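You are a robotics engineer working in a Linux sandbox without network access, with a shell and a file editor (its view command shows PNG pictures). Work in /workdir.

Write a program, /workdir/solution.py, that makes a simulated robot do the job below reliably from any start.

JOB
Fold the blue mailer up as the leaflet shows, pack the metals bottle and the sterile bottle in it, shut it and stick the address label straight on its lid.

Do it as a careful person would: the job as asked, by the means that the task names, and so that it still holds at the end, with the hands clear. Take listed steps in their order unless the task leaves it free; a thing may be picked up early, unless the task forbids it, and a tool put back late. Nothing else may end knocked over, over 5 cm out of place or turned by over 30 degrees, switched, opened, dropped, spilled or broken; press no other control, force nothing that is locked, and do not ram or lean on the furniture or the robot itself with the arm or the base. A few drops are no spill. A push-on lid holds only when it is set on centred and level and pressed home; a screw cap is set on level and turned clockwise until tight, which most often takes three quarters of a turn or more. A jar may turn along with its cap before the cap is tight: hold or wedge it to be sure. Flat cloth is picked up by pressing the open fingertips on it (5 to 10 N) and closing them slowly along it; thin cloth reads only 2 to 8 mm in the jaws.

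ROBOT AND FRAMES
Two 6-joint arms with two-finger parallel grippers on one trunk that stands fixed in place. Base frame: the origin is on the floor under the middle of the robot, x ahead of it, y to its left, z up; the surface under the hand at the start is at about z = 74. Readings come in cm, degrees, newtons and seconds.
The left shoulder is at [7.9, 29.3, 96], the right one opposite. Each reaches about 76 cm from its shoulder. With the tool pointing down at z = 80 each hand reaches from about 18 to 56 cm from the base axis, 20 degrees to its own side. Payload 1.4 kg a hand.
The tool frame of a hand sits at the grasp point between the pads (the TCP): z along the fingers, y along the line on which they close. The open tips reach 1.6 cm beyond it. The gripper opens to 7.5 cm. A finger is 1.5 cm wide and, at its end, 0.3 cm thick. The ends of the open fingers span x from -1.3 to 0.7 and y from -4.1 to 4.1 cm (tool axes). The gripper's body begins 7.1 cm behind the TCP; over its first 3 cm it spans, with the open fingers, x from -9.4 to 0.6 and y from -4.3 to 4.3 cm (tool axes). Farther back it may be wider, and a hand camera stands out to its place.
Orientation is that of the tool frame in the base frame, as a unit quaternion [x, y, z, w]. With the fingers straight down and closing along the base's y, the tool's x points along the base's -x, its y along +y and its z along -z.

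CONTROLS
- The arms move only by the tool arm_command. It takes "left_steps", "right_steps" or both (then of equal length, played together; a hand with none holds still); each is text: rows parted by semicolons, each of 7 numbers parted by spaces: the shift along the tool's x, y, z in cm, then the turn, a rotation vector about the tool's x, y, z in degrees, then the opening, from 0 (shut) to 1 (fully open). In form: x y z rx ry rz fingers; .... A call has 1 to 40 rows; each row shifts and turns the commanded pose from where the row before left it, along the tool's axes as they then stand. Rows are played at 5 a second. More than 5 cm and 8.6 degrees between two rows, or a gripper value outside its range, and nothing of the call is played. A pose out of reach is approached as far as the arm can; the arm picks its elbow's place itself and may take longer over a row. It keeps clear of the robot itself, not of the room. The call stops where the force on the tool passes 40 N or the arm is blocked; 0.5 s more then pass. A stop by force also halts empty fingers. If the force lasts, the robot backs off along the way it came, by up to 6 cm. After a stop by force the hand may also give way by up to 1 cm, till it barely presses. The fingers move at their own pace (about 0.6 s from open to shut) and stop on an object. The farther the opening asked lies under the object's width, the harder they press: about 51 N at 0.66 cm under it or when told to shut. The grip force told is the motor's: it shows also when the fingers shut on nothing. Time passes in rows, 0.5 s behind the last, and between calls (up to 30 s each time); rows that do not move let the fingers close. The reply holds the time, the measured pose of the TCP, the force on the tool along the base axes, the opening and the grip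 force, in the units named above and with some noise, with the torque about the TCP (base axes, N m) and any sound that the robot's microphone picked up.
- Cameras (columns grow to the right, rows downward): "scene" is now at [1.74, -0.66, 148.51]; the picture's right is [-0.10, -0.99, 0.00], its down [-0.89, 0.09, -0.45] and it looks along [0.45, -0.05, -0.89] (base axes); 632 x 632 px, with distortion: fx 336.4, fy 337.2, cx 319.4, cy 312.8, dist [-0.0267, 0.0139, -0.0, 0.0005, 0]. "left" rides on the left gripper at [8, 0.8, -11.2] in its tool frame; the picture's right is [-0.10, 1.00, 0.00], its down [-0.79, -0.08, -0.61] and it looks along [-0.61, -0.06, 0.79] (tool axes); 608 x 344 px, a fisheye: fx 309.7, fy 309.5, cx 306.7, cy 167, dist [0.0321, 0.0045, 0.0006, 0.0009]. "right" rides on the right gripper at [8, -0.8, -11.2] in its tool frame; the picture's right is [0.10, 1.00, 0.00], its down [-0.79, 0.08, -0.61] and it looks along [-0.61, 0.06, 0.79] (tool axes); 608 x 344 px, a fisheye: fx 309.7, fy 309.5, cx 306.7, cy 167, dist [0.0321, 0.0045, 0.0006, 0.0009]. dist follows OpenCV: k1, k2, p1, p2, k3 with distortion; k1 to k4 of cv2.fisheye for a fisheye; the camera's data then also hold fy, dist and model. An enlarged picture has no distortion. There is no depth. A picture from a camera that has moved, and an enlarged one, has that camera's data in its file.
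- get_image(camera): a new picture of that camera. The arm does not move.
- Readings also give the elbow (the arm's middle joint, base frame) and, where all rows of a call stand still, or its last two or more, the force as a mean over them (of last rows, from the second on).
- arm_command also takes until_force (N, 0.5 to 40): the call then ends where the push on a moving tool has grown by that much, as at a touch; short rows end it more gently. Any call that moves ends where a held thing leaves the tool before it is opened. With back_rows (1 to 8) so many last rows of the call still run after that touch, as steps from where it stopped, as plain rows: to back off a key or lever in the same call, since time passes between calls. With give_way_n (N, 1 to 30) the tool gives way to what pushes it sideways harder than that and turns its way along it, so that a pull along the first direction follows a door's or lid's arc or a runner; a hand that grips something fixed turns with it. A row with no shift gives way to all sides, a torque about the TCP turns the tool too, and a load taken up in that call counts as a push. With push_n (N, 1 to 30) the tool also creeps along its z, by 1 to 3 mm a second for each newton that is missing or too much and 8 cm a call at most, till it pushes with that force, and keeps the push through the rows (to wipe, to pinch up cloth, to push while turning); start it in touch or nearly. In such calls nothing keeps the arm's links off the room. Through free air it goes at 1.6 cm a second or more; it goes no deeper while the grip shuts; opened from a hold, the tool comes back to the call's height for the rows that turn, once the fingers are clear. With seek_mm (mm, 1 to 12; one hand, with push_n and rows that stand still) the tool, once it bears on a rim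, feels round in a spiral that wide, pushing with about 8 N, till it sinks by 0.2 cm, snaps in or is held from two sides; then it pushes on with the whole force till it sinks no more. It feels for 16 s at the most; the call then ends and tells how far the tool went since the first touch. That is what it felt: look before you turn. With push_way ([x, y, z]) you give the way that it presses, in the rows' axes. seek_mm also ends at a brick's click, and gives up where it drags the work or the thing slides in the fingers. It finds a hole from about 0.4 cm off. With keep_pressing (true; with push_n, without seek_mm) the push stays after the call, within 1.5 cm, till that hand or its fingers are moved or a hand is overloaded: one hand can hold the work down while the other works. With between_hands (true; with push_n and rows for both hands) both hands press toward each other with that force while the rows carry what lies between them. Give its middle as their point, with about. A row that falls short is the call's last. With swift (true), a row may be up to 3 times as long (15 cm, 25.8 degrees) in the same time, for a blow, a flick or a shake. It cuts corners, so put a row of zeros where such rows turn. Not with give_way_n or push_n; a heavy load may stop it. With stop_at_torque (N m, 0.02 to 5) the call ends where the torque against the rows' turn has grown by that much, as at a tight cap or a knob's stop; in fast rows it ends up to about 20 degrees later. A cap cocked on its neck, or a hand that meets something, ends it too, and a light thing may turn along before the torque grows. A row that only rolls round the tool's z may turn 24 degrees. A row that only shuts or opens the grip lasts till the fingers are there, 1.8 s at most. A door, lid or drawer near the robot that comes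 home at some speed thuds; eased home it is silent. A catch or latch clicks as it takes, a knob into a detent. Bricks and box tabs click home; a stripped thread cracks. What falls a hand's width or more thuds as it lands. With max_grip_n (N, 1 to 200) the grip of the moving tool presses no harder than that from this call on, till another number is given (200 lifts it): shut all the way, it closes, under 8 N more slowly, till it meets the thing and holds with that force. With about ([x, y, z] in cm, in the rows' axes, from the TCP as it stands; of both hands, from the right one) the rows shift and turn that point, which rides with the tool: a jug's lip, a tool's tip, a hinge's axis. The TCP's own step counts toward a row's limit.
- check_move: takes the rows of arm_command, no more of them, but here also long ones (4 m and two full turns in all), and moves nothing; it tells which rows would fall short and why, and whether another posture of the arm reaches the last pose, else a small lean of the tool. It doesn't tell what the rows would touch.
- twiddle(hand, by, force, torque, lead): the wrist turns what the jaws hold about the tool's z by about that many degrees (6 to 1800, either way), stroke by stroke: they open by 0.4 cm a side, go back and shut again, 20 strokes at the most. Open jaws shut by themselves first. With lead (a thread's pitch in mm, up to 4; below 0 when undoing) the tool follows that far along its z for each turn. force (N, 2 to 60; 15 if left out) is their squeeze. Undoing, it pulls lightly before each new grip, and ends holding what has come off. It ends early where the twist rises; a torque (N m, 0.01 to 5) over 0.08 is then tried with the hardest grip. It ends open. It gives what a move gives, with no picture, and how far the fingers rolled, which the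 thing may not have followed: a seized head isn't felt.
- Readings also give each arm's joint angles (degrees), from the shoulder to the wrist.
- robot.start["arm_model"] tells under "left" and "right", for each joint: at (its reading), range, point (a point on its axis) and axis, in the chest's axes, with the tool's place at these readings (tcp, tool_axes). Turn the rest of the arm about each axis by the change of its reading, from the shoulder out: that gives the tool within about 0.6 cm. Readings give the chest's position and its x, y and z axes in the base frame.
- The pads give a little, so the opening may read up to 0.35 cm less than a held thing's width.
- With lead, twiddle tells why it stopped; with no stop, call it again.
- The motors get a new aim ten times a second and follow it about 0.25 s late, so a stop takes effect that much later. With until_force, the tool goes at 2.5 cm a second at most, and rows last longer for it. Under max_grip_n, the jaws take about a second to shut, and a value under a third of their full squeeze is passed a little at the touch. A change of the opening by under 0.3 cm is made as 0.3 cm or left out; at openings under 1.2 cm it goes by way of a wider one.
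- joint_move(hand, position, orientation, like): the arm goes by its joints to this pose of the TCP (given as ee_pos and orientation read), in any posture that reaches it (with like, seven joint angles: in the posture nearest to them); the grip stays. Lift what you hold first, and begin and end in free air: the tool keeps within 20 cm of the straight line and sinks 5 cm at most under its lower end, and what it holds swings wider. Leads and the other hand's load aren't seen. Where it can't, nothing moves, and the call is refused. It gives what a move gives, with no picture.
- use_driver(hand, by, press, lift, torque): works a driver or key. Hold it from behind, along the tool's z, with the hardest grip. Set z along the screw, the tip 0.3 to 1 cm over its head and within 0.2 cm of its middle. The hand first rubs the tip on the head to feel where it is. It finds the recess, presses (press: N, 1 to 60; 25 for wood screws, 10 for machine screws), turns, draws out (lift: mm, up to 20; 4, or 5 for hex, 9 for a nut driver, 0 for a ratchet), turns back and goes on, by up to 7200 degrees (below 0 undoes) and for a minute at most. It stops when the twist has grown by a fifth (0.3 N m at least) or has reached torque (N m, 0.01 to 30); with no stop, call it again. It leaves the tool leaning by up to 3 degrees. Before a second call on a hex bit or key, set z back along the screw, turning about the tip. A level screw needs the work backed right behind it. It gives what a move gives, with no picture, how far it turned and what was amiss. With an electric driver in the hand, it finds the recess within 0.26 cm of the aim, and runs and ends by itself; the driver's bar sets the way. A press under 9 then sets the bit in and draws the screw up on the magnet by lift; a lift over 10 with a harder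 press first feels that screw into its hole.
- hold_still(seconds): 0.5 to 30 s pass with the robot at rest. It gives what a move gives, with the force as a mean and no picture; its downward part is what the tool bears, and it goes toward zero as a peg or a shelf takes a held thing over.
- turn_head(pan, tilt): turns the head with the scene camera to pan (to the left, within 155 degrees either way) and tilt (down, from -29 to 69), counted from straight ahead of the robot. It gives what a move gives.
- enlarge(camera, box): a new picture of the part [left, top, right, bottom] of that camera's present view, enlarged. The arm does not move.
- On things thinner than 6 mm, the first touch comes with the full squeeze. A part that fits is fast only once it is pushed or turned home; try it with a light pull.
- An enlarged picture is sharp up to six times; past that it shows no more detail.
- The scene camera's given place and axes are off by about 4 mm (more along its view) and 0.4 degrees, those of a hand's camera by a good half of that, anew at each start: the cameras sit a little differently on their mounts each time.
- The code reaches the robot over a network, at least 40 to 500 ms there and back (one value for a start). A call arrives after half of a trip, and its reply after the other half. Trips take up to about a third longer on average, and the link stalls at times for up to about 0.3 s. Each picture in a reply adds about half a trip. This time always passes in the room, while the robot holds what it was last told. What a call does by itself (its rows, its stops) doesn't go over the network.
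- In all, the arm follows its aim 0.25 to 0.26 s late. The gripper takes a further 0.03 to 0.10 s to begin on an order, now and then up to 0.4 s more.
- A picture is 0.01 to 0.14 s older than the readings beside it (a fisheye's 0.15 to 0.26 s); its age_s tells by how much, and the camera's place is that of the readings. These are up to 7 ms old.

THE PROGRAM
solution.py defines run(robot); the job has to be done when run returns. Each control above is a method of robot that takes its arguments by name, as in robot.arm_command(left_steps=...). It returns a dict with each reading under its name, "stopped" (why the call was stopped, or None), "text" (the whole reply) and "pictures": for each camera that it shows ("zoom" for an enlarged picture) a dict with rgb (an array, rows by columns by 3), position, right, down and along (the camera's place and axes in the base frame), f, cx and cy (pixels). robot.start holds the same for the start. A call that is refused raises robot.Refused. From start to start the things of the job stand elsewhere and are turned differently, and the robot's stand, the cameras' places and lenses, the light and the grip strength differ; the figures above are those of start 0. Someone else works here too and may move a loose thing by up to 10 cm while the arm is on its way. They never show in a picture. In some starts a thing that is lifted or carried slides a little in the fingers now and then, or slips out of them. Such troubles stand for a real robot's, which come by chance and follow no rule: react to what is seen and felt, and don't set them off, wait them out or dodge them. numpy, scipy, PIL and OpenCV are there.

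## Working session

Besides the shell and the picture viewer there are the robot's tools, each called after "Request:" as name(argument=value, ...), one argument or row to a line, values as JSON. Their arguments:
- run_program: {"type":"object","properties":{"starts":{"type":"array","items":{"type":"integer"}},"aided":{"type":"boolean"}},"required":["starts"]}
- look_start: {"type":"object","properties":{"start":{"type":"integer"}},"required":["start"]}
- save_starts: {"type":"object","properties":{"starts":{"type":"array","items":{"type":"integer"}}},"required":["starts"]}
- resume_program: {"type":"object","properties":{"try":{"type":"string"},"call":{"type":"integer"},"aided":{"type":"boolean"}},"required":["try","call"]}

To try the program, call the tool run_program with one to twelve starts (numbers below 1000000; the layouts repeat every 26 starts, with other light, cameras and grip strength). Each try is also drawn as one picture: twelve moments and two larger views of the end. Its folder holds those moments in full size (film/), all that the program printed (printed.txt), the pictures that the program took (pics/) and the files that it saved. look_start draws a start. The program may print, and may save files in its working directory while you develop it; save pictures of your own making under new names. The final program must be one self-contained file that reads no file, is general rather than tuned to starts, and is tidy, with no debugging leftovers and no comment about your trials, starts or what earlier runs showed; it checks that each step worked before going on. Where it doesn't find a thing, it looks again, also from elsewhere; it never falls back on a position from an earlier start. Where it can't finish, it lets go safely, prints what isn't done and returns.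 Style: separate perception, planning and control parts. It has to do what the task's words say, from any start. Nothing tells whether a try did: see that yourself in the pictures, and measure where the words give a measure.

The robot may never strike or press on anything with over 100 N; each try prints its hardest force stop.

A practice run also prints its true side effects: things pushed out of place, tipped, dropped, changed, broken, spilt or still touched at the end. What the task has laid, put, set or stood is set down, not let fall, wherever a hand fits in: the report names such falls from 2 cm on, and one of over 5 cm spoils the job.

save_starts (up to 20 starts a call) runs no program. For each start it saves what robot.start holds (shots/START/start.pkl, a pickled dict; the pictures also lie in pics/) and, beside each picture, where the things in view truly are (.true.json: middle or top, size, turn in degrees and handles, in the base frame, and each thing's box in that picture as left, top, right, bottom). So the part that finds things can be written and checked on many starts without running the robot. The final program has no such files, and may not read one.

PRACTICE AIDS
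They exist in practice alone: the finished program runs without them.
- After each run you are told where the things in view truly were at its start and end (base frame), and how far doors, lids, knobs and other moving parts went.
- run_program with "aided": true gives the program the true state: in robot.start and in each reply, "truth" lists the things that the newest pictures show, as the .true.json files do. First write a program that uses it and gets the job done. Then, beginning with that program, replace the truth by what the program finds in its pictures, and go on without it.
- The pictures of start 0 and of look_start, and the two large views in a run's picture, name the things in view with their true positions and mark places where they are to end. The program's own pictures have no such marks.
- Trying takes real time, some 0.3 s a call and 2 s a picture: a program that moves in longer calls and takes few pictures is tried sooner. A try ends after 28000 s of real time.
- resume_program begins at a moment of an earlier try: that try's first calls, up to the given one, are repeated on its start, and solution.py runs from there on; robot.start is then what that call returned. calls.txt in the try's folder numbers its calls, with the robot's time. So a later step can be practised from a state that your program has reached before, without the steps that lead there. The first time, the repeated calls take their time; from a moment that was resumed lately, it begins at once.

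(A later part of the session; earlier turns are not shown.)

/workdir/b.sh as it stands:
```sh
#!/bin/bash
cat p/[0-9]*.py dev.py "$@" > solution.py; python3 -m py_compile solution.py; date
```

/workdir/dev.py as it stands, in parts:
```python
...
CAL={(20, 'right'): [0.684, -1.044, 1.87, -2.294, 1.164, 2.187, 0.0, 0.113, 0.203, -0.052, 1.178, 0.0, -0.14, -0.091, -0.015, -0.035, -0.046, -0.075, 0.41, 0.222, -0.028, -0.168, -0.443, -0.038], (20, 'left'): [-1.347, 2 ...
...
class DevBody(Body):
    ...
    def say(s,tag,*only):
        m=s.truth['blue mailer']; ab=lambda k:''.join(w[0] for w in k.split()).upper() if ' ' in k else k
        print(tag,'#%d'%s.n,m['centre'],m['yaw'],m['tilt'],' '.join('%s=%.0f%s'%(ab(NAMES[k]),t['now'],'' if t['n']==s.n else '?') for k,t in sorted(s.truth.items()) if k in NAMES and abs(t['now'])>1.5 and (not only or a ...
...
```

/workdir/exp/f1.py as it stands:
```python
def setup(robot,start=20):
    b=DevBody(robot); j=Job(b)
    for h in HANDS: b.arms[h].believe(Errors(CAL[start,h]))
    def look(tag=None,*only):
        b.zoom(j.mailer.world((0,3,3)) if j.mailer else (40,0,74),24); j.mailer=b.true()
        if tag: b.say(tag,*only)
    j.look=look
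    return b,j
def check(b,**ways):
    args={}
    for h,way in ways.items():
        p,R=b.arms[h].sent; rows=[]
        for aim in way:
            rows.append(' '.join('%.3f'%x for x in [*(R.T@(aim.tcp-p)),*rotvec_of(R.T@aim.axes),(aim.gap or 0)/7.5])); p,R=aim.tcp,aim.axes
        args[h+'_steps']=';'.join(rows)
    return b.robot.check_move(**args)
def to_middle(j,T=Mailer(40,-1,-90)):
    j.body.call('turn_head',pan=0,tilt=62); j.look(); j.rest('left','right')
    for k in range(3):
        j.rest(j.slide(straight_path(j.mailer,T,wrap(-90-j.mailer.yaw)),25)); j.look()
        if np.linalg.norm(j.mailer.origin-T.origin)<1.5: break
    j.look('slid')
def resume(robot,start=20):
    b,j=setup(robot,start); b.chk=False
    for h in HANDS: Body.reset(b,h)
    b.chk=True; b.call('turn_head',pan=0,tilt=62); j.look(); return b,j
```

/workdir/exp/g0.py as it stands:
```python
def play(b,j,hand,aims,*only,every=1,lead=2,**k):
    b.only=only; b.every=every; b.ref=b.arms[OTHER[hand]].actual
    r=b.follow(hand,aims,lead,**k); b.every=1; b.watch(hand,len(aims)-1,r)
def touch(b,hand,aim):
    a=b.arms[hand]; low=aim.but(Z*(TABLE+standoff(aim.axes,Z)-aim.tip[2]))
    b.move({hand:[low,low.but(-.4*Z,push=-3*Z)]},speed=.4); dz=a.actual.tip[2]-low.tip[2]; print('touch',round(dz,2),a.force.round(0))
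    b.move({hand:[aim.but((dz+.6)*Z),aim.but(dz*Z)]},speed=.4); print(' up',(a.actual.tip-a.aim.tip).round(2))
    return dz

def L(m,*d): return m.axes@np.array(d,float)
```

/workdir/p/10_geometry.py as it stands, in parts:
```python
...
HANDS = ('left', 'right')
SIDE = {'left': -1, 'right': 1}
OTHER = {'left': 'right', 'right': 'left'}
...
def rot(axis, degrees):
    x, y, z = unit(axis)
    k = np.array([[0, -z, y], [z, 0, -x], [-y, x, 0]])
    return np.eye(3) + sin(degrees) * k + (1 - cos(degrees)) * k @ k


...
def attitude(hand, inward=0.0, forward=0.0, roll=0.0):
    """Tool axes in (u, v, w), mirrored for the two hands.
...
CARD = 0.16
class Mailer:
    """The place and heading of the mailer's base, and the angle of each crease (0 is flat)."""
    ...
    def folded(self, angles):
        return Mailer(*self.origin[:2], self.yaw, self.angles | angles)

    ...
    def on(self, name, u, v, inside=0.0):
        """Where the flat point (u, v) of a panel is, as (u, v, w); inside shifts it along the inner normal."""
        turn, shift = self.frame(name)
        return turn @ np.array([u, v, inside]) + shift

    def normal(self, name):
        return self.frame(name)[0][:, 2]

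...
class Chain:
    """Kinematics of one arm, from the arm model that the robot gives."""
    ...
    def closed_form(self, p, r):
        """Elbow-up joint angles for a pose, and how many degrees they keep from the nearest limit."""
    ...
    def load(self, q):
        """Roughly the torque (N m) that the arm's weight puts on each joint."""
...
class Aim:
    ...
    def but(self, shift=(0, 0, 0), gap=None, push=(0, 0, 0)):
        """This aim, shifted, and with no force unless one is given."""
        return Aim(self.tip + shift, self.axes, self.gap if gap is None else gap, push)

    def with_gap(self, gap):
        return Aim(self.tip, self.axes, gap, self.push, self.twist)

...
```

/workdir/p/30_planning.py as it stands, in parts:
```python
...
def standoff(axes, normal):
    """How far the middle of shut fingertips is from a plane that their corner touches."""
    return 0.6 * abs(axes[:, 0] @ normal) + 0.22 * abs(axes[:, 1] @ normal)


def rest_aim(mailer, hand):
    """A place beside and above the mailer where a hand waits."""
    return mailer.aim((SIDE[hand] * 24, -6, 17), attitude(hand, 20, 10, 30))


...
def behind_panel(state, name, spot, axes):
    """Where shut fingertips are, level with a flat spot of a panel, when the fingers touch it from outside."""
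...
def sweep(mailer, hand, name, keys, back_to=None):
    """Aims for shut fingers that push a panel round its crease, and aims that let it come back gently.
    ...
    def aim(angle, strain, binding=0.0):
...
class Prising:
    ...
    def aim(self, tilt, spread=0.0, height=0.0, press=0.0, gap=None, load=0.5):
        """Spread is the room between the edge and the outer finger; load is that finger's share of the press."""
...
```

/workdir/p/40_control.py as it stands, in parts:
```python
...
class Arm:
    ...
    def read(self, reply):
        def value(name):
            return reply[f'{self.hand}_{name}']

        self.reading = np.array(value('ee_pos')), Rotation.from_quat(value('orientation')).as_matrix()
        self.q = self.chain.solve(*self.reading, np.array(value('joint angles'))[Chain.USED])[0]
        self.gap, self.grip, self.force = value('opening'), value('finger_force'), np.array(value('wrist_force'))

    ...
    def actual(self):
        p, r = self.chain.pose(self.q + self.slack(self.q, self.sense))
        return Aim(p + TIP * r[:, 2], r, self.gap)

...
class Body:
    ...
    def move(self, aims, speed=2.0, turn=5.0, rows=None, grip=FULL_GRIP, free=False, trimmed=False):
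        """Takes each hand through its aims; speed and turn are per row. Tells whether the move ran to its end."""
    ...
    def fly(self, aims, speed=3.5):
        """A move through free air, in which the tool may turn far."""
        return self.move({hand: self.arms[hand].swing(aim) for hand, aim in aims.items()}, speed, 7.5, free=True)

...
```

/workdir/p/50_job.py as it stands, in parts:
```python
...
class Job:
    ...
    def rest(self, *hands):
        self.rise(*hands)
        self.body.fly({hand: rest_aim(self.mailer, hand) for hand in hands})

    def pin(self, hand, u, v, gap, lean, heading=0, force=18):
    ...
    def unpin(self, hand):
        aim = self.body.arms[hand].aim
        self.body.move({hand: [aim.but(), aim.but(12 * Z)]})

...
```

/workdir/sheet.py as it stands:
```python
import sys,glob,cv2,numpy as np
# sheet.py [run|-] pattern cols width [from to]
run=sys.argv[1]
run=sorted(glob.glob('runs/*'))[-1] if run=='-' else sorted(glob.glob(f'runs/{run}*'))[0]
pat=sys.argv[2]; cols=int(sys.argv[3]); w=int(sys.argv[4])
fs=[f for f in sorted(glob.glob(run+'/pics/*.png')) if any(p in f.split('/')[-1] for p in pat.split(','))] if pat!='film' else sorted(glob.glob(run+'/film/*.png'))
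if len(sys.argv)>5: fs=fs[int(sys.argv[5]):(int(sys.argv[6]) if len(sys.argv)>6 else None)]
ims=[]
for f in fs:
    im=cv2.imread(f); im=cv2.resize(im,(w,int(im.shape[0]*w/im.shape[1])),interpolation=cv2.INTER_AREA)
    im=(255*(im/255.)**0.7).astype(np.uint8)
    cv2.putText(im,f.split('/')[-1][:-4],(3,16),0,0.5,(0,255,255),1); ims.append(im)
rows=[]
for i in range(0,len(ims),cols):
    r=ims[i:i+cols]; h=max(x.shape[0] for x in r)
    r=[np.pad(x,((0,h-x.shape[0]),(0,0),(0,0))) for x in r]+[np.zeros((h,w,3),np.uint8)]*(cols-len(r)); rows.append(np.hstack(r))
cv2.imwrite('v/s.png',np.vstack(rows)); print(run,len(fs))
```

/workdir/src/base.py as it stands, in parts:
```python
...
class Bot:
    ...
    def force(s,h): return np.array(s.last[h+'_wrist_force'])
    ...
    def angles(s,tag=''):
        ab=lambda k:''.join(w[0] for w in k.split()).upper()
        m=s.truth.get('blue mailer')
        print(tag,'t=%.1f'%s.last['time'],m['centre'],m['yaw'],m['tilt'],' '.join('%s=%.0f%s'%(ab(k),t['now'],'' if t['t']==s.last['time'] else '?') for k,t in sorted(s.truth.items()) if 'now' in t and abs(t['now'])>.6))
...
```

```bash
cd /workdir && cat src/vis.py && sed -n 1,30p t3.py
```

```text
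from scipy.optimize import least_squares
from scipy.ndimage import map_coordinates
class Cam:
    def __init__(s,d):
        s.rgb=d['rgb']; s.p=np.array(d['position'],float)
        s.R=Rot.from_matrix(np.column_stack([d['right'],d['down'],d['along']])).as_matrix()
        s.f=d['f']; s.fy=d.get('fy',d['f']); s.c=np.array([d['cx'],d['cy']]); s.dist=d.get('dist'); s.model=d.get('model')
    def project(s,P,pose=None):
        p,R=pose or (s.p,s.R); d=(np.asarray(P,float)-p)@R; z=d[...,2:]; xy=d[...,:2]
        if s.model=='fisheye':
            r=np.linalg.norm(xy,axis=-1,keepdims=True)+1e-9; t=np.arctan2(r,z); k=s.dist
            n=xy/r*t*(1+k[0]*t**2+k[1]*t**4+k[2]*t**6+k[3]*t**8)
        else:
            n=xy/np.maximum(z,1e-3)
            if s.model:
                k=s.dist; r2=np.minimum((n**2).sum(-1,keepdims=True),4); x,y=n[...,:1],n[...,1:]
                n=n*(1+k[0]*r2+k[1]*r2**2+k[4]*r2**3)+np.concatenate([2*k[2]*x*y+k[3]*(r2+2*x*x),k[2]*(r2+2*y*y)+2*k[3]*x*y],-1)
        return n*[s.f,s.fy]+s.c
half=[(1.1,-10.3),(9.4,-10.3),(9.4,-10.15),(11.8,-10.05),(14.3,-8.6),(14.3,-5.9),(13.9,-5.45),(14.65,-5.4),(14.65,-5.1),(19.97,-4.8),(19.97,4.8),(14.65,5.1),(14.65,5.4),(13.9,5.45),(14.3,5.9),(14.3,8.6),(11.8,10.05),(9.4,10.15),(8.8,10.4),(10,10.85),(11.5,12.4),(12.95,14.9),(12.95,18.7),(8.8,20.2),(8.8,20.7),(8.35,20.7),(8.35,22.9),(8.15,23.8),(7.7,24.5),(7.0,24.95),(6.1,25.1)]
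OUTLINE=np.array(half+[(-u,v) for u,v in half[::-1]]+[(-.75,-9.5),(0,-9.2),(.75,-9.5)])
def samples(poly,step=.5,minlen=1.):
    P=[];N=[]
    for a,b in zip(poly,np.roll(poly,-1,0)):
        l=np.linalg.norm(b-a)
        if l<minlen: continue
        k=max(1,int(l/step)); t=(b-a)/l
        for i in range(k): P.append(a+(b-a)*(i+.5)/k); N.append([t[1],-t[0]])
    return np.c_[P,np.full(len(P),.1)],np.c_[N,np.zeros(len(N))]
def blueness(rgb,blur=1.):
    f=cv2.GaussianBlur(rgb.astype(np.float32),(0,0),blur); return (f[...,2]-f[...,0])/(f[...,2]+f[...,0]+12)
def edge_hits(cam,img,lum,P,N,pose,reach):
    a=cam.project(P,pose); n=cam.project(P+.05*N,pose)-a
    t=cam.project(P+.05*np.cross(Z,N),pose)-a; t/=np.linalg.norm(t,axis=1,keepdims=True); m=np.c_[t[:,1],-t[:,0]]; m*=np.sign((m*n).sum(1))[:,None]
    k=np.arange(-reach-3,reach+3.01,.5); xy=a[:,None]+m[:,None]*k[None,:,None]
    v=map_coordinates(img,[xy[...,1],xy[...,0]],order=1,cval=np.nan); L=map_coordinates(lum,[xy[...,1],xy[...,0]],order=1,cval=np.nan)
    g=np.nan_to_num(v[:,4:-8]-v[:,8:-4]); i=g.argmax(1); r=np.arange(len(a)); i=np.clip(i,1,g.shape[1]-2)
    den=g[r,i-1]-2*g[r,i]+g[r,i+1]; sub=np.clip(np.where(den<-1e-6,.5*(g[r,i-1]-g[r,i+1])/np.minimum(den,-1e-6),0),-1,1)
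    ok=(g[r,i]>.08)&(L[r,i+12]>L[r,i]*1.0)&(v[r,i]>.22)
    return a+m*(k[i+6]+sub*.5)[:,None],m,ok
MASS=[(1,1.4),(2,1.0),(3,.45),(4,.4),(5,.7)]
def gravity(k,q):
    p,R,P,A,T=k.chain(q); C=[(P[1]+P[2])/2,(P[2]+P[3])/2,P[4],P[5],p+R@np.array([-4,0,-9.])]
    g=np.zeros(6)
    for (i,m),c in zip(MASS,C): g[:i+1]+=np.cross((c-P[:i+1])/100,-Z*9.81*m).dot(np.eye(3)).__mul__(A[:i+1]).sum(1)
    return g
G0=np.array([0,11.,5.4,.5,0,0])
PRIOR=np.r_[np.zeros(6),0,.1,.15,.4,.4,0,-.15,-.08,-.03,-.05,-.03,-.08,np.zeros(6)]
SIGMA=np.r_[1,1.5,2.5,3,2,2.5,1e-3,.05,.08,.4,.4,1e-3,[.05]*6,[.2]*3,[.25]*3]
def true_q(y,q,g,sg): return q+y[:6]+y[6:12]*(g-G0)+y[12:18]*sg
def cam_pose(k,y,q,g,sg,mount):
    p,R=k.fk(true_q(y,q,g,sg)); return p+R@(mount[0]+y[18:21]),R@Rot.from_rotvec(np.radians(y[21:24])).as_matrix()@mount[1]
exec(open('src/base.py').read()); exec(open('src/vis.py').read())
import json,glob
def mtrue(s):
    T={}
    for f in glob.glob(f'shots/{s}/pics/*.true.json'):
        for t in json.load(open(f))['things']: T[t['name'][12:]]=t
    loc={'':(0,0),'back wall':(0,7.82),'front wall':(0,-7.74),'lid':(0,15.5),'tuck flap':(0,22.86)}
    for n,g in(('left',-1),('right',1)):
        for k,(u,v) in {'back ear':(11.63,7.65),'front ear':(11.63,-7.64),'inner wall':(17.51,0),'outer wall':(12.08,0),'wall top':(14.83,0),'lid wing':(10.6,15.68)}.items(): loc[n+' '+k]=(g*u,v)
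    ks=[k for k in loc if k in T and k and T[k]['name'].startswith('blue')]
    A=np.array([loc[k] for k in ks]); B=np.array([T[k]['centre'][:2] for k in ks]); a=(A-A.mean(0))@[1,1j]; b=(B-B.mean(0))@[1,1j]
    yaw=np.degrees(np.angle((b*a.conj()).sum())); M=rot(Z,yaw); return np.r_[B.mean(0)-M[:2,:2]@A.mean(0),74],M
if __name__=='__main__':
  res={}
  for s in (20,13):
    c,M=mtrue(s); P,N=samples(OUTLINE); P=P@M.T+c; N=N@M.T; ims=[]
    for h,pic,r,sg in pickle.load(open(f'runs/014_start{s}/cal.pkl','rb')):
        cam=Cam(pic); img=blueness(cam.rgb); lum=cam.rgb.astype('f').mean(2); tcp=np.array(r[h+'_ee_pos']); x=np.zeros(6)
        def pose(x):
            Q=Rot.from_rotvec(np.radians(x[3:])).as_matrix(); return tcp+x[:3]+Q@(cam.p-tcp),Q@cam.R
        for reach in (22,14,8,4,3):
            hit,m,ok=edge_hits(cam,img,lum,P,N,pose(x),reach)
            o=least_squares(lambda x:np.r_[((cam.project(P[ok],pose(x))-hit[ok])*m[ok]).sum(1),x[:3]*.5,x[3:]*.1],x,loss='cauchy',f_scale=max(.7,reach/5)); x=o.x
        Rt=Rot.from_quat(r[h+'_orientation']).as_matrix()
        print(s,h[0],ok.sum(),'%.2f'%np.median(np.abs(o.fun)),joints(r,h).round(0),x[:3],x[3:].round(1),'tool',(Rt.T@x[3:]).round(1))
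        res.setdefault((s,h),[]).append((joints(r,h),x,ok.sum(),sg,o.jac))
        im=cam.rgb[:,:,::-1].copy()
        for a,k in zip(cam.project(P,pose(x)),ok): cv2.circle(im,tuple(a.astype(int).tolist()),1,(0,255,0) if k else (0,0,255),-1)
        ims.append(cv2.resize(im,(304,172)))
    cv2.imwrite(f'v/a{s}.png',np.vstack([np.hstack(ims[i:i+6]) for i in (0,6,12)]))
```

```bash
cd /workdir && sed -i 's/^PRIOR=.*/PRIOR=np.r_[np.zeros(6),0,.13,.2,.5,.8,0,-.15,-.08,-.03,-.05,-.03,-.08,np.zeros(6)]/; s/^SIGMA=.*/SIGMA=np.r_[1,1.5,2.5,3,2,2.5,1e-3,.008,.015,.1,.12,1e-3,[.02]*6,[.2]*3,[.25]*3]/' src/vis.py && python3 t5.py && python3 - <<'E'
import re
s=open('dev.py').read()
s=re.sub(r"CAL=\{.*\n","CAL="+open('cal.txt').read(),s,1)
s=re.sub(r"for _k in CAL: .*\n","",s)
open('dev.py','w').write(s)
E
cat > exp/g3.py <<'E'
EARS={'back ear':[(-35,13,7.2,50,-15,0),(0,13,7.2,50,-10,0),(35,13,7.2,50,0,-15),(70,13,7.2,50,20,-30),(105,13,7.2,50,40,-45),(142,13,7.2,42,50,-60)],
 'front ear':[(-50,13,-7.4,20,25,50),(0,13,-7.4,25,30,45),(35,13,-7.4,32,32,45),(70,13,-7.4,40,30,35),(105,13,-7.4,45,22,40),(142,13,-7.4,50,10,55)]}
def ears(b,j,hand):
    s=SIDE[hand]; j.pin(OTHER[hand],16.2,0,7.5,38,0,24); j.look('pin %s %s'%(b.arms[OTHER[hand]].force,b.arms[OTHER[hand]].actual.tip),'ear')
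    for e in EARS:
        m=j.mailer; name=hand+' '+e; m.angles['back']=88
        W,B=sweep(m,hand,name,EARS[e]); out=W[0].but(L(m,s*4,0,2))
        b.fly({hand:out.but(L(m,s*3,0,8))}); b.move({hand:out},free=True)
        play(b,j,hand,W,name,'front','back',every=2,lead=3,speed=1.2); j.look()
        b.move({hand:B},speed=1.5); b.move({hand:[B[-1].but(L(m,s*3,0,2)),B[-1].but(L(m,s*8,0,9))]}); j.look(e)
    j.unpin(OTHER[hand]); j.rest('left','right')
def run(robot):
    b,j=resume(robot); b.chk=False; j.mailer.angles|={'front':93}
    NOTE=b.true
    def true():
        m=NOTE(); m.angles['front']=m.angles['front'] or 92; m.angles['back']=m.angles['back'] or 88; return m
    b.true=true
    ears(b,j,'right'); j.look(); ears(b,j,'left'); j.look('end')
E
./b.sh exp/f1.py exp/g0.py exp/g3.py
```

```text
20 right px 0.62 0.1s [ 0.7  -1.08  1.96 -2.37  1.23  2.23] [0.   0.13 0.2  0.11 1.01 0.  ] [-0.14 -0.09 -0.02 -0.04 -0.04 -0.08] [ 0.4   0.25 -0.04 -0.14 -0.4  -0.04]
    [0.29 0.31 0.14]
20 left px 1.13 0.1s [-1.34  2.16 -3.08  5.37  0.67  0.36] [0.   0.03 0.2  1.33 0.13 0.  ] [-0.25 -0.09  0.08 -0.06 -0.02 -0.1 ] [-0.15  0.1   0.22  0.09  0.11 -0.04]
    [0.25 0.14 0.27]
13 right px 0.95 0.1s [-0.76 -0.78  3.05 -3.35 -2.16  3.61] [0.   0.18 0.21 0.02 1.09 0.  ] [-0.13 -0.08 -0.04 -0.04  0.02 -0.09] [ 0.18 -0.02 -0.49 -0.04 -0.03  0.03]
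    [0.31 0.34 0.33]
13 left px 0.63 0.1s [-0.31  0.3   0.36 -0.01  1.19  2.34] [-0.    0.13  0.2   0.64  0.75  0.  ] [-0.16 -0.09 -0.02 -0.05 -0.02 -0.08] [-0.15 -0.01  0.26 -0.06 -0.45 -0.02]
    [0.19 0.25 0.19]
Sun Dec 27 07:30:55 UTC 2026<stdin>:3: DeprecationWarning: 'count' is passed as positional argument
```

Request:
resume_program(
  try="048_start20",
  call=196,
  aided=true,
)

```text
start 20: the program ran to its end; ended at 553 s after 86 calls; force stops 1, the hardest at 40 N; side effects: none; picture: runs/049_start20/film.png
truly, at the start (base frame, cm): blue mailer middle [37.1, 5.7, 74.1], turned -92.0 degrees; metals bottle middle [34.9, 36.2, 75.7], turned 122.0 degrees; blue mailer inside top [37.5, 5.6, 74.2], turned -92.0 degrees; sterile bottle middle [55.1, 32.0, 75.7], turned -4.0 degrees; address label middle [40.3, -43.4, 81.5], turned -75.0 degrees; blue mailer left inner wall middle [37.8, 23.2, 74.1], turned to 0.0 degrees (shut 90.0, open 0.0); blue mailer left wall top middle [37.7, 20.5, 74.1], turned to 0.0 degrees (shut 90.0, open 0.0); blue mailer right front ear middle [29.1, -5.7, 74.1], turned to -0.0 degrees (shut 90.0, open 0.0); blue mailer left front ear middle [29.9, 17.6, 74.1], turned to -0.0 degrees (shut 90.0, open 0.0); blue mailer left outer wall middle [37.6, 17.8, 74.1], turned to 0.0 degrees (shut 90.0, open 0.0); blue mailer right outer wall middle [36.7, -6.4, 74.1], turned to 0.0 degrees (shut 90.0, open 0.0); blue mailer right wall top middle [36.6, -9.2, 74.1], turned to 0.0 degrees (shut 90.0, open 0.0); blue mailer right inner wall middle [36.5, -11.8, 74.1], turned to 0.0 degrees (shut 90.0, open 0.0); blue mailer left back ear middle [45.2, 17.0, 74.1], turned to 0.0 degrees (shut 90.0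, open 0.0); blue mailer front wall middle [29.4, 5.9, 74.1], turned to 0.0 degrees (shut 90.0, open 0.0); blue mailer right back ear middle [44.3, -6.2, 74.1], turned to 0.0 degrees (shut 90.0, open 0.0)
truly, at the end (base frame, cm): blue mailer middle [40.3, 1.6, 74.1], turned -97.0 degrees; metals bottle middle [34.9, 36.2, 75.7], turned 122.0 degrees; blue mailer inside top [40.7, 1.6, 74.2], turned -97.0 degrees; sterile bottle middle [55.1, 32.0, 75.7], turned -4.0 degrees; address label middle [40.3, -43.4, 81.5], turned -75.0 degrees; blue mailer left lid wing middle [47.5, 11.4, 84.5], turned to 2.1 degrees (shut 90.0, open 0.0); blue mailer left inner wall middle [42.3, 19.0, 74.2], turned to 0.7 degrees (shut 90.0, open 0.0); blue mailer left wall top middle [42.0, 16.3, 74.2], turned to -0.6 degrees (shut 90.0, open 0.0); blue mailer left front ear middle [35.4, 13.6, 76.5], turned to -26.7 degrees (shut 90.0, open 0.0); blue mailer left back ear middle [47.5, 12.4, 76.4], turned to -10.9 degrees (shut 90.0, open 0.0); blue mailer left outer wall middle [41.7, 13.6, 74.1], turned to 0.8 degrees (shut 90.0, open 0.0); blue mailer right lid wing middle [44.5, -9.4, 84.5], turned to 20.2 degrees (shut 90.0, open 0.0); blue mailer right inner wall middle [38.3, -15.7, 74.6], turned to 12.4 degrees (shut 90.0, open 0.0); blue mailer right wall top middle [38.6, -13.1, 74.1], turned to -1.2 degrees (shut 90.0, open 0.0); blue mailer right front ear middle [36.2, -7.7, 76.4], turned to 80.5 degrees (shut 90.0, open 0.0); blue mailer tuck flap middle [46.9, 0.8, 91.6], turned to -1.0 degrees (shut 90.0, open 0.0)
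truly, parts that move: blue mailer left inner wall turns from 90 (shut) to 0 (open) degrees: 0 at the start, 0 to 1.6 on the way, 0.7 at the end; blue mailer left wall top turns from 90 (shut) to 0 (open) degrees: 0 at the start, -1.4 to 0 on the way, -0.6 at the end; blue mailer right front ear turns from 90 (shut) to 0 (open) degrees: -0 at the start, -35.1 to 151 on the way, 80.5 at the end; blue mailer left front ear turns from 90 (shut) to 0 (open) degrees: -0 at the start, -65.3 to -0 on the way, -26.7 at the end; blue mailer left outer wall turns from 90 (shut) to 0 (open) degrees: 0 at the start, -0.3 to 3.7 on the way, 0.8 at the end; blue mailer right outer wall turns from 90 (shut) to 0 (open) degrees: 0 at the start, -10.4 to 0.1 on the way, -9.7 at the end; blue mailer right wall top turns from 90 (shut) to 0 (open) degrees: 0 at the start, -5 to 1.4 on the way, -1.2 at the end; blue mailer right inner wall turns from 90 (shut) to 0 (open) degrees: 0 at the start, 0 to 15.4 on the way, 12.4 at the end
ack=92? front=91? LBE=-21 LFE=-35 RBE=80 RFE=17
18/18 e[0.  0.  0.1] F[-3. -1.  3.] pin[0. 0.]-0 #36 [39.7, 1.7, 74.1] -97.0 0 back=92? front=91? LBE=-21 LFE=-35 RBE=80 RFE=55
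24/24 e[-0.1 -0.1  0.1] F[-4. -1.  2.] pin[0. 0.]-0 #38 [39.7, 1.7, 74.1] -97.0 0 back=92? front=91? LBE=-21 LFE=-35 RBE=80 RFE=96
31/30 e[-0.2 -0.2 -0. ] F[-2. -2.  2.] pin[0. 0.]-0 #40 [39.7, 1.7, 74.1] -97.0 0 back=92? front=88 LBE=-21 LFE=-35 RBE=80 RFE=134
32/32 e[-0.2 -0.4 -0.1] F[-3. -2.  2.] pin[0. 0.]-0 #41 [39.7, 1.7, 74.1] -97.0 0 back=92? front=86 LBE=-21 LFE=-35 RBE=80 RFE=151
front ear #45 [39.7, 1.7, 74.1] -97.0 0 back=92? front=86? LBE=-21 LFE=-35 LW=-12 RBE=80? RFE=81 RI=15 RW=14
pin [ 1.  -1.7 23. ] [ 38.03 -13.87  75.35] #55 [39.7, 1.7, 74.2] -97.0 0 LBE=-21? LFE=-35? RBE=80 RFE=81
RESET 57 left [ 0.1 -1.2  2.4  3.1  0.3  0.2]
STOP 59 stopped in row 5 (left hand): the force on the tool passed its limit at 40 N (the readings are from after the stop); the commanded pose is now the mea
0/30 e[0. 0. 0.] F[ 8.  1. -3.] pin[0.5 0.3]0 #59 [39.7, 1.7, 74.2] -97.0 0 back=92? front=86? LBE=-21 LFE=-35? RBE=80 RFE=81
back ear #63 [37.8, 1.8, 74.2] -91.0 1 back=92? front=86? LBE=-11 LFE=-35? LW=2 RBE=79 RFE=80 RI=7 RW=14 RO=-4 RT=-4
RESET 64 left [-0.1  2.  -3.2  4.3 -1.3  1.2]
3/3 e[0.2 0.1 0.8] F[-6.  3. 16.] pin[-0. -0.]0 #67 [39.5, 1.3, 74.1] -97.0 0 back=92? front=85 LBE=-11? LFE=-65 RBE=79 RFE=80
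4/6 e[ 0.6 -0.4  0.5] F[-15.   9.  31.] pin[-0. -0.]0 #69 [39.5, 1.2, 74.1] -97.0 0 back=92? front=85 LBE=-11? LFE=-65 RBE=79 RFE=80
7/8 e[ 0.8 -0.1  0.5] F[-15.   5.  28.] pin[ 0.  -0.1]-0 #71 [39.9, 0.9, 74.5] -98.0 2 back=92? front=86 LBE=-11? LFE=-65 RBE=79 RFE=80
18/17 e[-0.8  1.1  0.1] F[-2. -1.  3.] pin[ 0.  -0.1]-0 #73 [40.9, 0.5, 74.5] -102.0 2 back=92? front=87 LBE=-11? LFE=-18 RBE=79 RFE=80
25/24 e[ 0.2  0.2 -0.1] F[-2.  1.  1.] pin[ 0.  -0.1]-0 #75 [40.9, 0.5, 74.5] -102.0 2 back=92? front=93 LBE=-11? LFE=-27 RBE=79 RFE=80
32/32 e[ 0.4 -0.5  0. ] F[-3.  2.  2.] pin[ 0.  -0.1]-0 #77 [40.9, 0.5, 74.5] -102.0 2 back=92? front=93 LBE=-11? LFE=-27 RBE=79 RFE=80
32/32 e[ 0.4 -0.5  0. ] F[-3.  2.  2.] pin[ 0.  -0.1]-0 #77 [40.9, 0.5, 74.5] -102.0 2 back=92? front=93 LBE=-11? LFE=-27 RBE=79 RFE=80
front ear #81 [40.9, 0.5, 74.5] -102.0 2 back=92? front=93 LBE=-11? LFE=-27 LW=2? LO=2 RBE=79 RFE=80 RI=10 RW=31 RO=-10 RT=-3
RESET 84 right [ 8.5  5.9 -2.5  5.7 12.5  6.3]
end #86 [40.3, 1.6, 74.1] -97.0 0 back=92? front=93? LBE=-11 LFE=-27 LW=2 RBE=79? RFE=80 RI=12 RW=20 RO=-10?
```

```bash
cd /workdir && head -16 runs/049_start20/printed.txt; python3 sheet.py - zoom 4 400 -9; grep -n enlarge runs/049_start20/calls.txt | tail -12 | tr '\n' ' '
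```

```text
pin [-1.7  2.1 21.3] [42.46 18.21 74.54] #11 [40.2, 1.6, 74.1] -95.0 0 LBE=-21 LFE=-35 RFE=-35?
6/6 e[ 0.  -0.1  0.1] F[ 5. -0. -2.] pin[0. 0.]0 #15 [40.2, 1.6, 74.1] -95.0 0 back=94? front=91? LBE=-21 LFE=-35 RBE=2 RFE=-35?
10/11 e[-0.   0.3 -0.1] F[ 6. -2. -2.] pin[-0.  0.]-0 #17 [40.2, 1.6, 74.1] -95.0 0 back=94? front=91? LBE=-21 LFE=-35 RBE=23 RFE=-35
13/14 e[0.1 0.4 0.1] F[ 5. -3. -2.] pin[-0.  0.]-0 #19 [40.0, 1.6, 74.2] -96.0 0 back=94? front=91? LBE=-21 LFE=-35 RBE=35 RFE=-35
22/21 e[-0.2 -0.5 -0. ] F[ 0. -2.  2.] pin[-0.1 -0. ]-0 #21 [39.7, 1.7, 74.1] -97.0 0 back=94? front=91? LBE=-21 LFE=-35 RBE=90 RFE=-35
28/28 e[ 0. -0. -0.] F[ 1. -1.  2.] pin[-0.1  0. ]-0 #23 [39.7, 1.7, 74.1] -97.0 0 back=92 front=91? LBE=-21 LFE=-35 RBE=135 RFE=-35
30/30 e[-0.1 -0.  -0. ] F[-0. -1.  2.] pin[-0.1  0. ]-0 #24 [39.7, 1.7, 74.1] -97.0 0 back=92 front=91? LBE=-21 LFE=-35 RBE=148 RFE=-35
back ear #28 [39.7, 1.7, 74.1] -97.0 0 back=92? front=91? LBE=-21 LFE=-35 LW=-12 RBE=80 RFE=-35? RI=15 RW=15
6/6 e[ 0.1 -0.2 -0. ] F[ 1.  3. -2.] pin[0. 0.]-0 #32 [39.7, 1.7, 74.1] -97.0 0 back=92? front=91? LBE=-21 LFE=-35 RBE=80 RFE=-26
12/12 e[ 0.1  0.1 -0. ] F[-1.  1.  3.] pin[0. 0.]-0 #34 [39.7, 1.7, 74.1] -97.0 0 back=92? front=91? LBE=-21 LFE=-35 RBE=80 RFE=17
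18/18 e[0.  0.  0.1] F[-3. -1.  3.] pin[0. 0.]-0 #36 [39.7, 1.7, 74.1] -97.0 0 back=92? front=91? LBE=-21 LFE=-35 RBE=80 RFE=55
24/24 e[-0.1 -0.1  0.1] F[-4. -1.  2.] pin[0. 0.]-0 #38 [39.7, 1.7, 74.1] -97.0 0 back=92? front=91? LBE=-21 LFE=-35 RBE=80 RFE=96
31/30 e[-0.2 -0.2 -0. ] F[-2. -2.  2.] pin[0. 0.]-0 #40 [39.7, 1.7, 74.1] -97.0 0 back=92? front=88 LBE=-21 LFE=-35 RBE=80 RFE=134
32/32 e[-0.2 -0.4 -0.1] F[-3. -2.  2.] pin[0. 0.]-0 #41 [39.7, 1.7, 74.1] -97.0 0 back=92? front=86 LBE=-21 LFE=-35 RBE=80 RFE=151
front ear #45 [39.7, 1.7, 74.1] -97.0 0 back=92? front=86? LBE=-21 LFE=-35 LW=-12 RBE=80? RFE=81 RI=15 RW=14
pin [ 1.  -1.7 23. ] [ 38.03 -13.87  75.35] #55 [39.7, 1.7, 74.2] -97.0 0 LBE=-21? LFE=-35? RBE=80 RFE=81
runs/049_start20 9
207:207 402.9 s enlarge 221:221 429.3 s enlarge 224:224 436.4 s enlarge 238:238 462.5 s enlarge 241:241 469.3 s enlarge 245:245 478.7 s enlarge 251:251 490.4 s enlarge 256:256 499.9 s enlarge 259:259 508.8 s enlarge 274:274 535.2 s enlarge 277:277 542.0 s enlarge 282:282 552.9 s enlarge 
```

View /workdir/v/s.png

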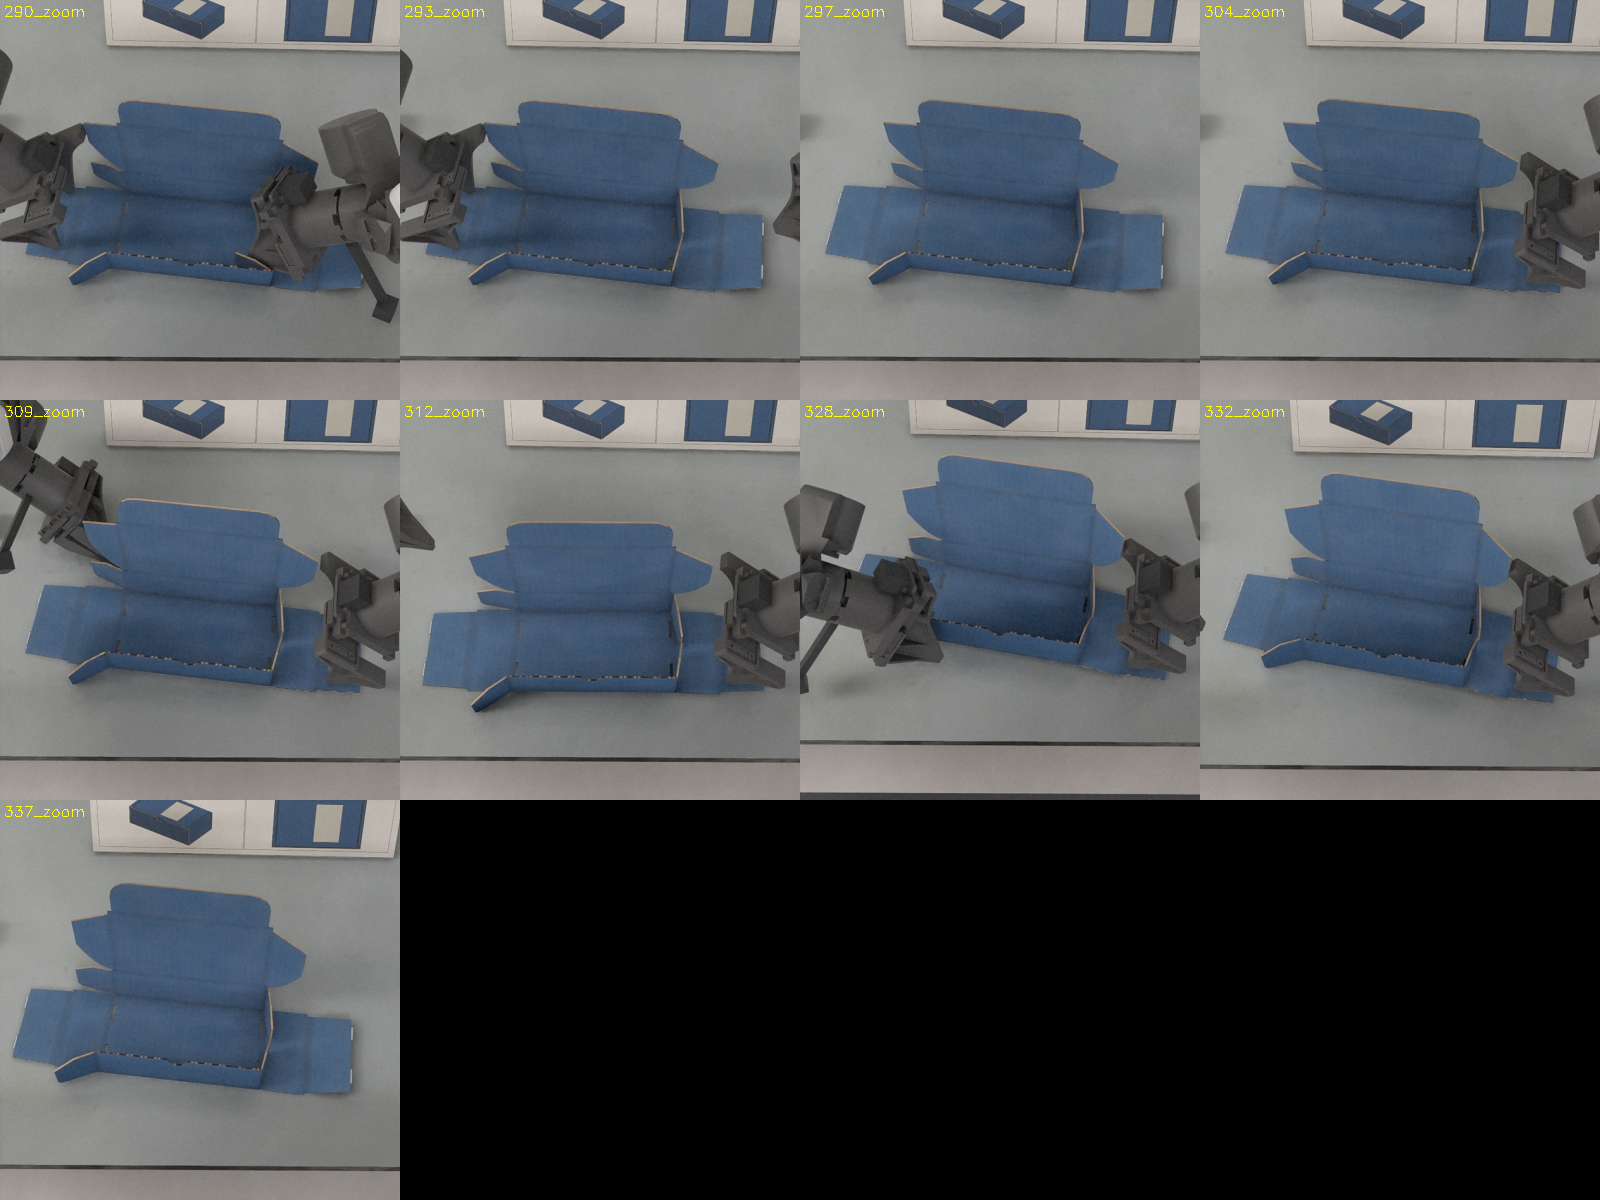

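```bash
cd /workdir && cat > t12.py <<'E'
exec(open('p/10_geometry.py').read()+open('p/30_planning.py').read())
import pickle
np.set_printoptions(precision=1,suppress=True,linewidth=170)
ST=pickle.load(open('shots/20/start.pkl','rb')); CH={h:Chain(ST,h) for h in HANDS}
exec(open('exp/g3.py').read().split('def ears')[0])
print(CH['left'].limits)
m=Mailer(39.7,1.7,-97,{'back':88,'front':90})
for h in HANDS:
  for e in EARS:
    W,B=sweep(m,h,h+' '+e,EARS[e]); s=SIDE[h]
    for a in [rest_aim(m,h),W[0].but(m.axes@[s*7,0,10]),W[0].but(m.axes@[s*4,0,2])]+W[::6]: print(h,e,a.tip,*CH[h].closed_form(a.tcp,a.axes))
E
python3 t12.py | head -30; sed -n 252,255p runs/049_start20/calls.txt | cut -c1-200
```

```text
[[-148.  173.]
 [ -88.  118.]
 [   2.  175.]
 [ -88.   88.]
 [   2.  178.]
 [-118.  118.]]
left back ear [36.7 26.3 91. ] [ -0.6   9.3 107.   56.6  68.9 -38. ] 31.395724698648337
left back ear [50.6 19.  85.9] [ -2.1  82.9  13.8 108.   43.1 -13. ] -32.21119081160375
left back ear [50.2 16.  77.9] [ 1.1 91.1 13.8 96.6 41.9 -8.6] -22.55764021624347
left back ear [49.7 12.1 75.9] [ 5.4 93.1 13.8 90.  40.4 -2.4] -16.41960553678068
left back ear [47.2 13.9 76. ] [ 3.5 74.8 49.8 69.1 40.7 -4.9] 14.145639156104206
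left back ear [44.9 13.8 76. ] [ 2.6 60.1 79.8 44.2 40.1  9. ] 38.10640927170459
left back ear [43.1 12.3 76.1] [  3.5  47.2 109.6   5.6  38.8  26. ] 36.806729460002884
left back ear [42.5  9.8 76.1] [  6.4  45.7 127.1 -33.4  40.5  46. ] 38.50703459225164
left back ear [43.4  8.  76.1] [ 11.   47.2 133.7 -53.   51.1  63.3] 35.03074824804578
left front ear [36.7 26.3 91. ] [ -0.6   9.3 107.   56.6  68.9 -38. ] 31.395724698648337
left front ear [33.4 20.7 86.2] [ 13.9  -9.9 140.7  22.1  73.  -43.5] 34.30227096187622
left front ear [33.  17.8 78.2] [ 21.    5.9 149.7  -4.4  76.4 -36.9] 25.2697587101149
left front ear [32.5 13.8 76.2] [ 29.9  13.2 148.6 -12.1  80.8 -29. ] 26.421963610744513
left front ear [34.4 15.2 76.2] [ 23.   14.4 150.1 -17.9  74.7 -31.9] 24.94061790999038
left front ear [36.7 15.2 76.2] [ 17.3  18.4 147.8 -21.8  66.3 -35.4] 27.173934613573095
left front ear [38.7 13.6 76.2] [ 13.6  24.5 140.4 -19.6  56.3 -31.6] 34.56272855156854
left front ear [39.3 11.4 76.2] [ 13.9  29.5 131.5 -11.   49.7 -30.2] 43.50690553676168
left front ear [38.3  9.2 76.2] [ 16.   32.9 124.4  -0.3  44.5 -37.7] 42.477659964362374
right back ear [ 30.8 -21.4  91. ] [ 10.   -6.9 123.9  47.5  73.8 -12.6] 40.52980141136635
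right back ear [ 46.  -17.7  85.9] [-3.1 53.4 69.8 67.1 39.1  6. ] 20.88211077632326
right back ear [ 46.4 -14.7  77.9] [ 0.7 61.5 73.8 50.5 38.6 11.9] 36.61285397473705
right back ear [ 46.9 -10.8  75.9] [ 5.5 64.  73.9 41.8 38.4 19.7] 36.38083518327758
right back ear [ 44.1 -11.9  76. ] [ 4.6 55.  91.3 29.5 39.4 18.6] 37.44441849570492
right back ear [ 41.8 -11.3  76. ] [  5.4  46.3 110.6   7.7  41.8  34.6] 39.79624845404004
252 494.0 s arm_command
253 496.6 s arm_command
254 497.6 s joint_move
255 499.6 s arm_command
```

```bash
cd /workdir && cat >> p/30_planning.py <<'E'


def upright_across(hand, inward, forward=30.0):
    """Tool axes with the jaws' faces parallel to the side creases, leaning back from the lid."""
    return rot(Y, SIDE[hand] * inward) @ attitude(hand, 0, forward)


def roll_over(mailer, hand):
    """Aims for shut fingers that curl a side wall up and in, and for open ones that take it down and squeeze it."""
    side, name = SIDE[hand], hand + ' inner'

    def state(outer, total):
        rest = max(0.0, total - outer)
        top = np.clip((rest - 15) * 90 / 165, 0, 90)
        return mailer.folded({hand + ' outer': outer, hand + ' top': top, name: rest - top})

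    keys = np.array([(6, 0, 4.7, 50), (25, 8, 4.5, 50), (50, 25, 4.2, 50), (95, 50, 3.7, 42), (140, 75, 3.5, 25),
                     (180, 88, 3.4, 3), (192, 90, 3.4, 0)])
    curl = []
    for total in np.arange(6, 193, 6):
        outer, reach, inward = [np.interp(total, keys[:, 0], column) for column in keys[:, 1:].T]
        now, axes = state(outer, total), upright_across(hand, inward)
        place = behind_panel(now, name, np.array([side * (15.06 + reach), 0]), axes)
        place[2] = max(place[2], standoff(axes, Z) + 0.35)
        curl.append(mailer.aim(place, axes, 0, total / 200 * now.normal(name)))
    axes, down = upright_across(hand, 0), []
    for total in np.arange(192, 271, 6):
        now = state(90, total)
        inside = now.on(name, side * (15.06 + np.interp(total, (192, 270), (3.4, 3.6))), 0, -CARD / 2) + 0.3 * Z
        outside = side * np.interp(total, (192, 210, 246, 270), (12.5, 11.8, 10.2, 9.66))
        down.append(mailer.aim(((inside[0] + outside) / 2, 0, inside[2]), axes, abs(outside - inside[0]), -Z))
    return curl, down
E
cat > exp/g4.py <<'E'
def resume2(robot):
    b,j=resume(robot); b.chk=False; NOTE=b.true
    def true():
        m=NOTE(); m.angles['front']=m.angles['front'] or 90; m.angles['back']=m.angles['back'] or 88; return m
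    b.true=true; j.mailer=true(); return b,j
def roll(b,j,hand):
    s=SIDE[hand]; m=j.mailer; C,D=roll_over(m,hand); out=C[0].but(L(m,s*2,0,0)); on=(hand+' inner',hand+' top',hand+' outer',hand+' front',hand+' back','front','back')
    b.fly({hand:out.but(8*Z)}); b.move({hand:out.but(Z)},free=True); dz=touch(b,hand,out); C=[w.but(dz*Z,push=w.push) for w in C]; D=[w.but(dz*Z,push=w.push) for w in D]
    play(b,j,hand,C,*on[:5],every=2,lead=3,speed=1.2); j.look('curled')
    for i in range(0,len(D),3):
        b.move({hand:D[i:i+3]},speed=.7,grip=20); a=b.arms[hand]; b.say('down e%s g%.1f/%.1f %.0f F%s'%(((a.actual.tip-a.aim.tip)@m.axes).round(1),a.gap,a.aim.gap,a.grip,a.force.round(0)),*on[:5])
        if i==6: j.look()
    b.move({hand:D[-1].with_gap(0)},rows=4,grip=30); j.look('squeezed %.2f'%a.gap)
    b.move({hand:D[-1].but(gap=3)},rows=4); b.move({hand:a.aim.but(-8*a.aim.axes[:,2])})
def run(robot):
    b,j=resume2(robot)
    j.pin('left',16.5,-1,6.5,38,0,20); j.look('pin'); roll(b,j,'right'); j.unpin('left'); j.rest('left','right'); j.look('end')
E
./b.sh exp/f1.py exp/g0.py exp/g4.py
```

```text
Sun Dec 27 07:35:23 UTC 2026
```

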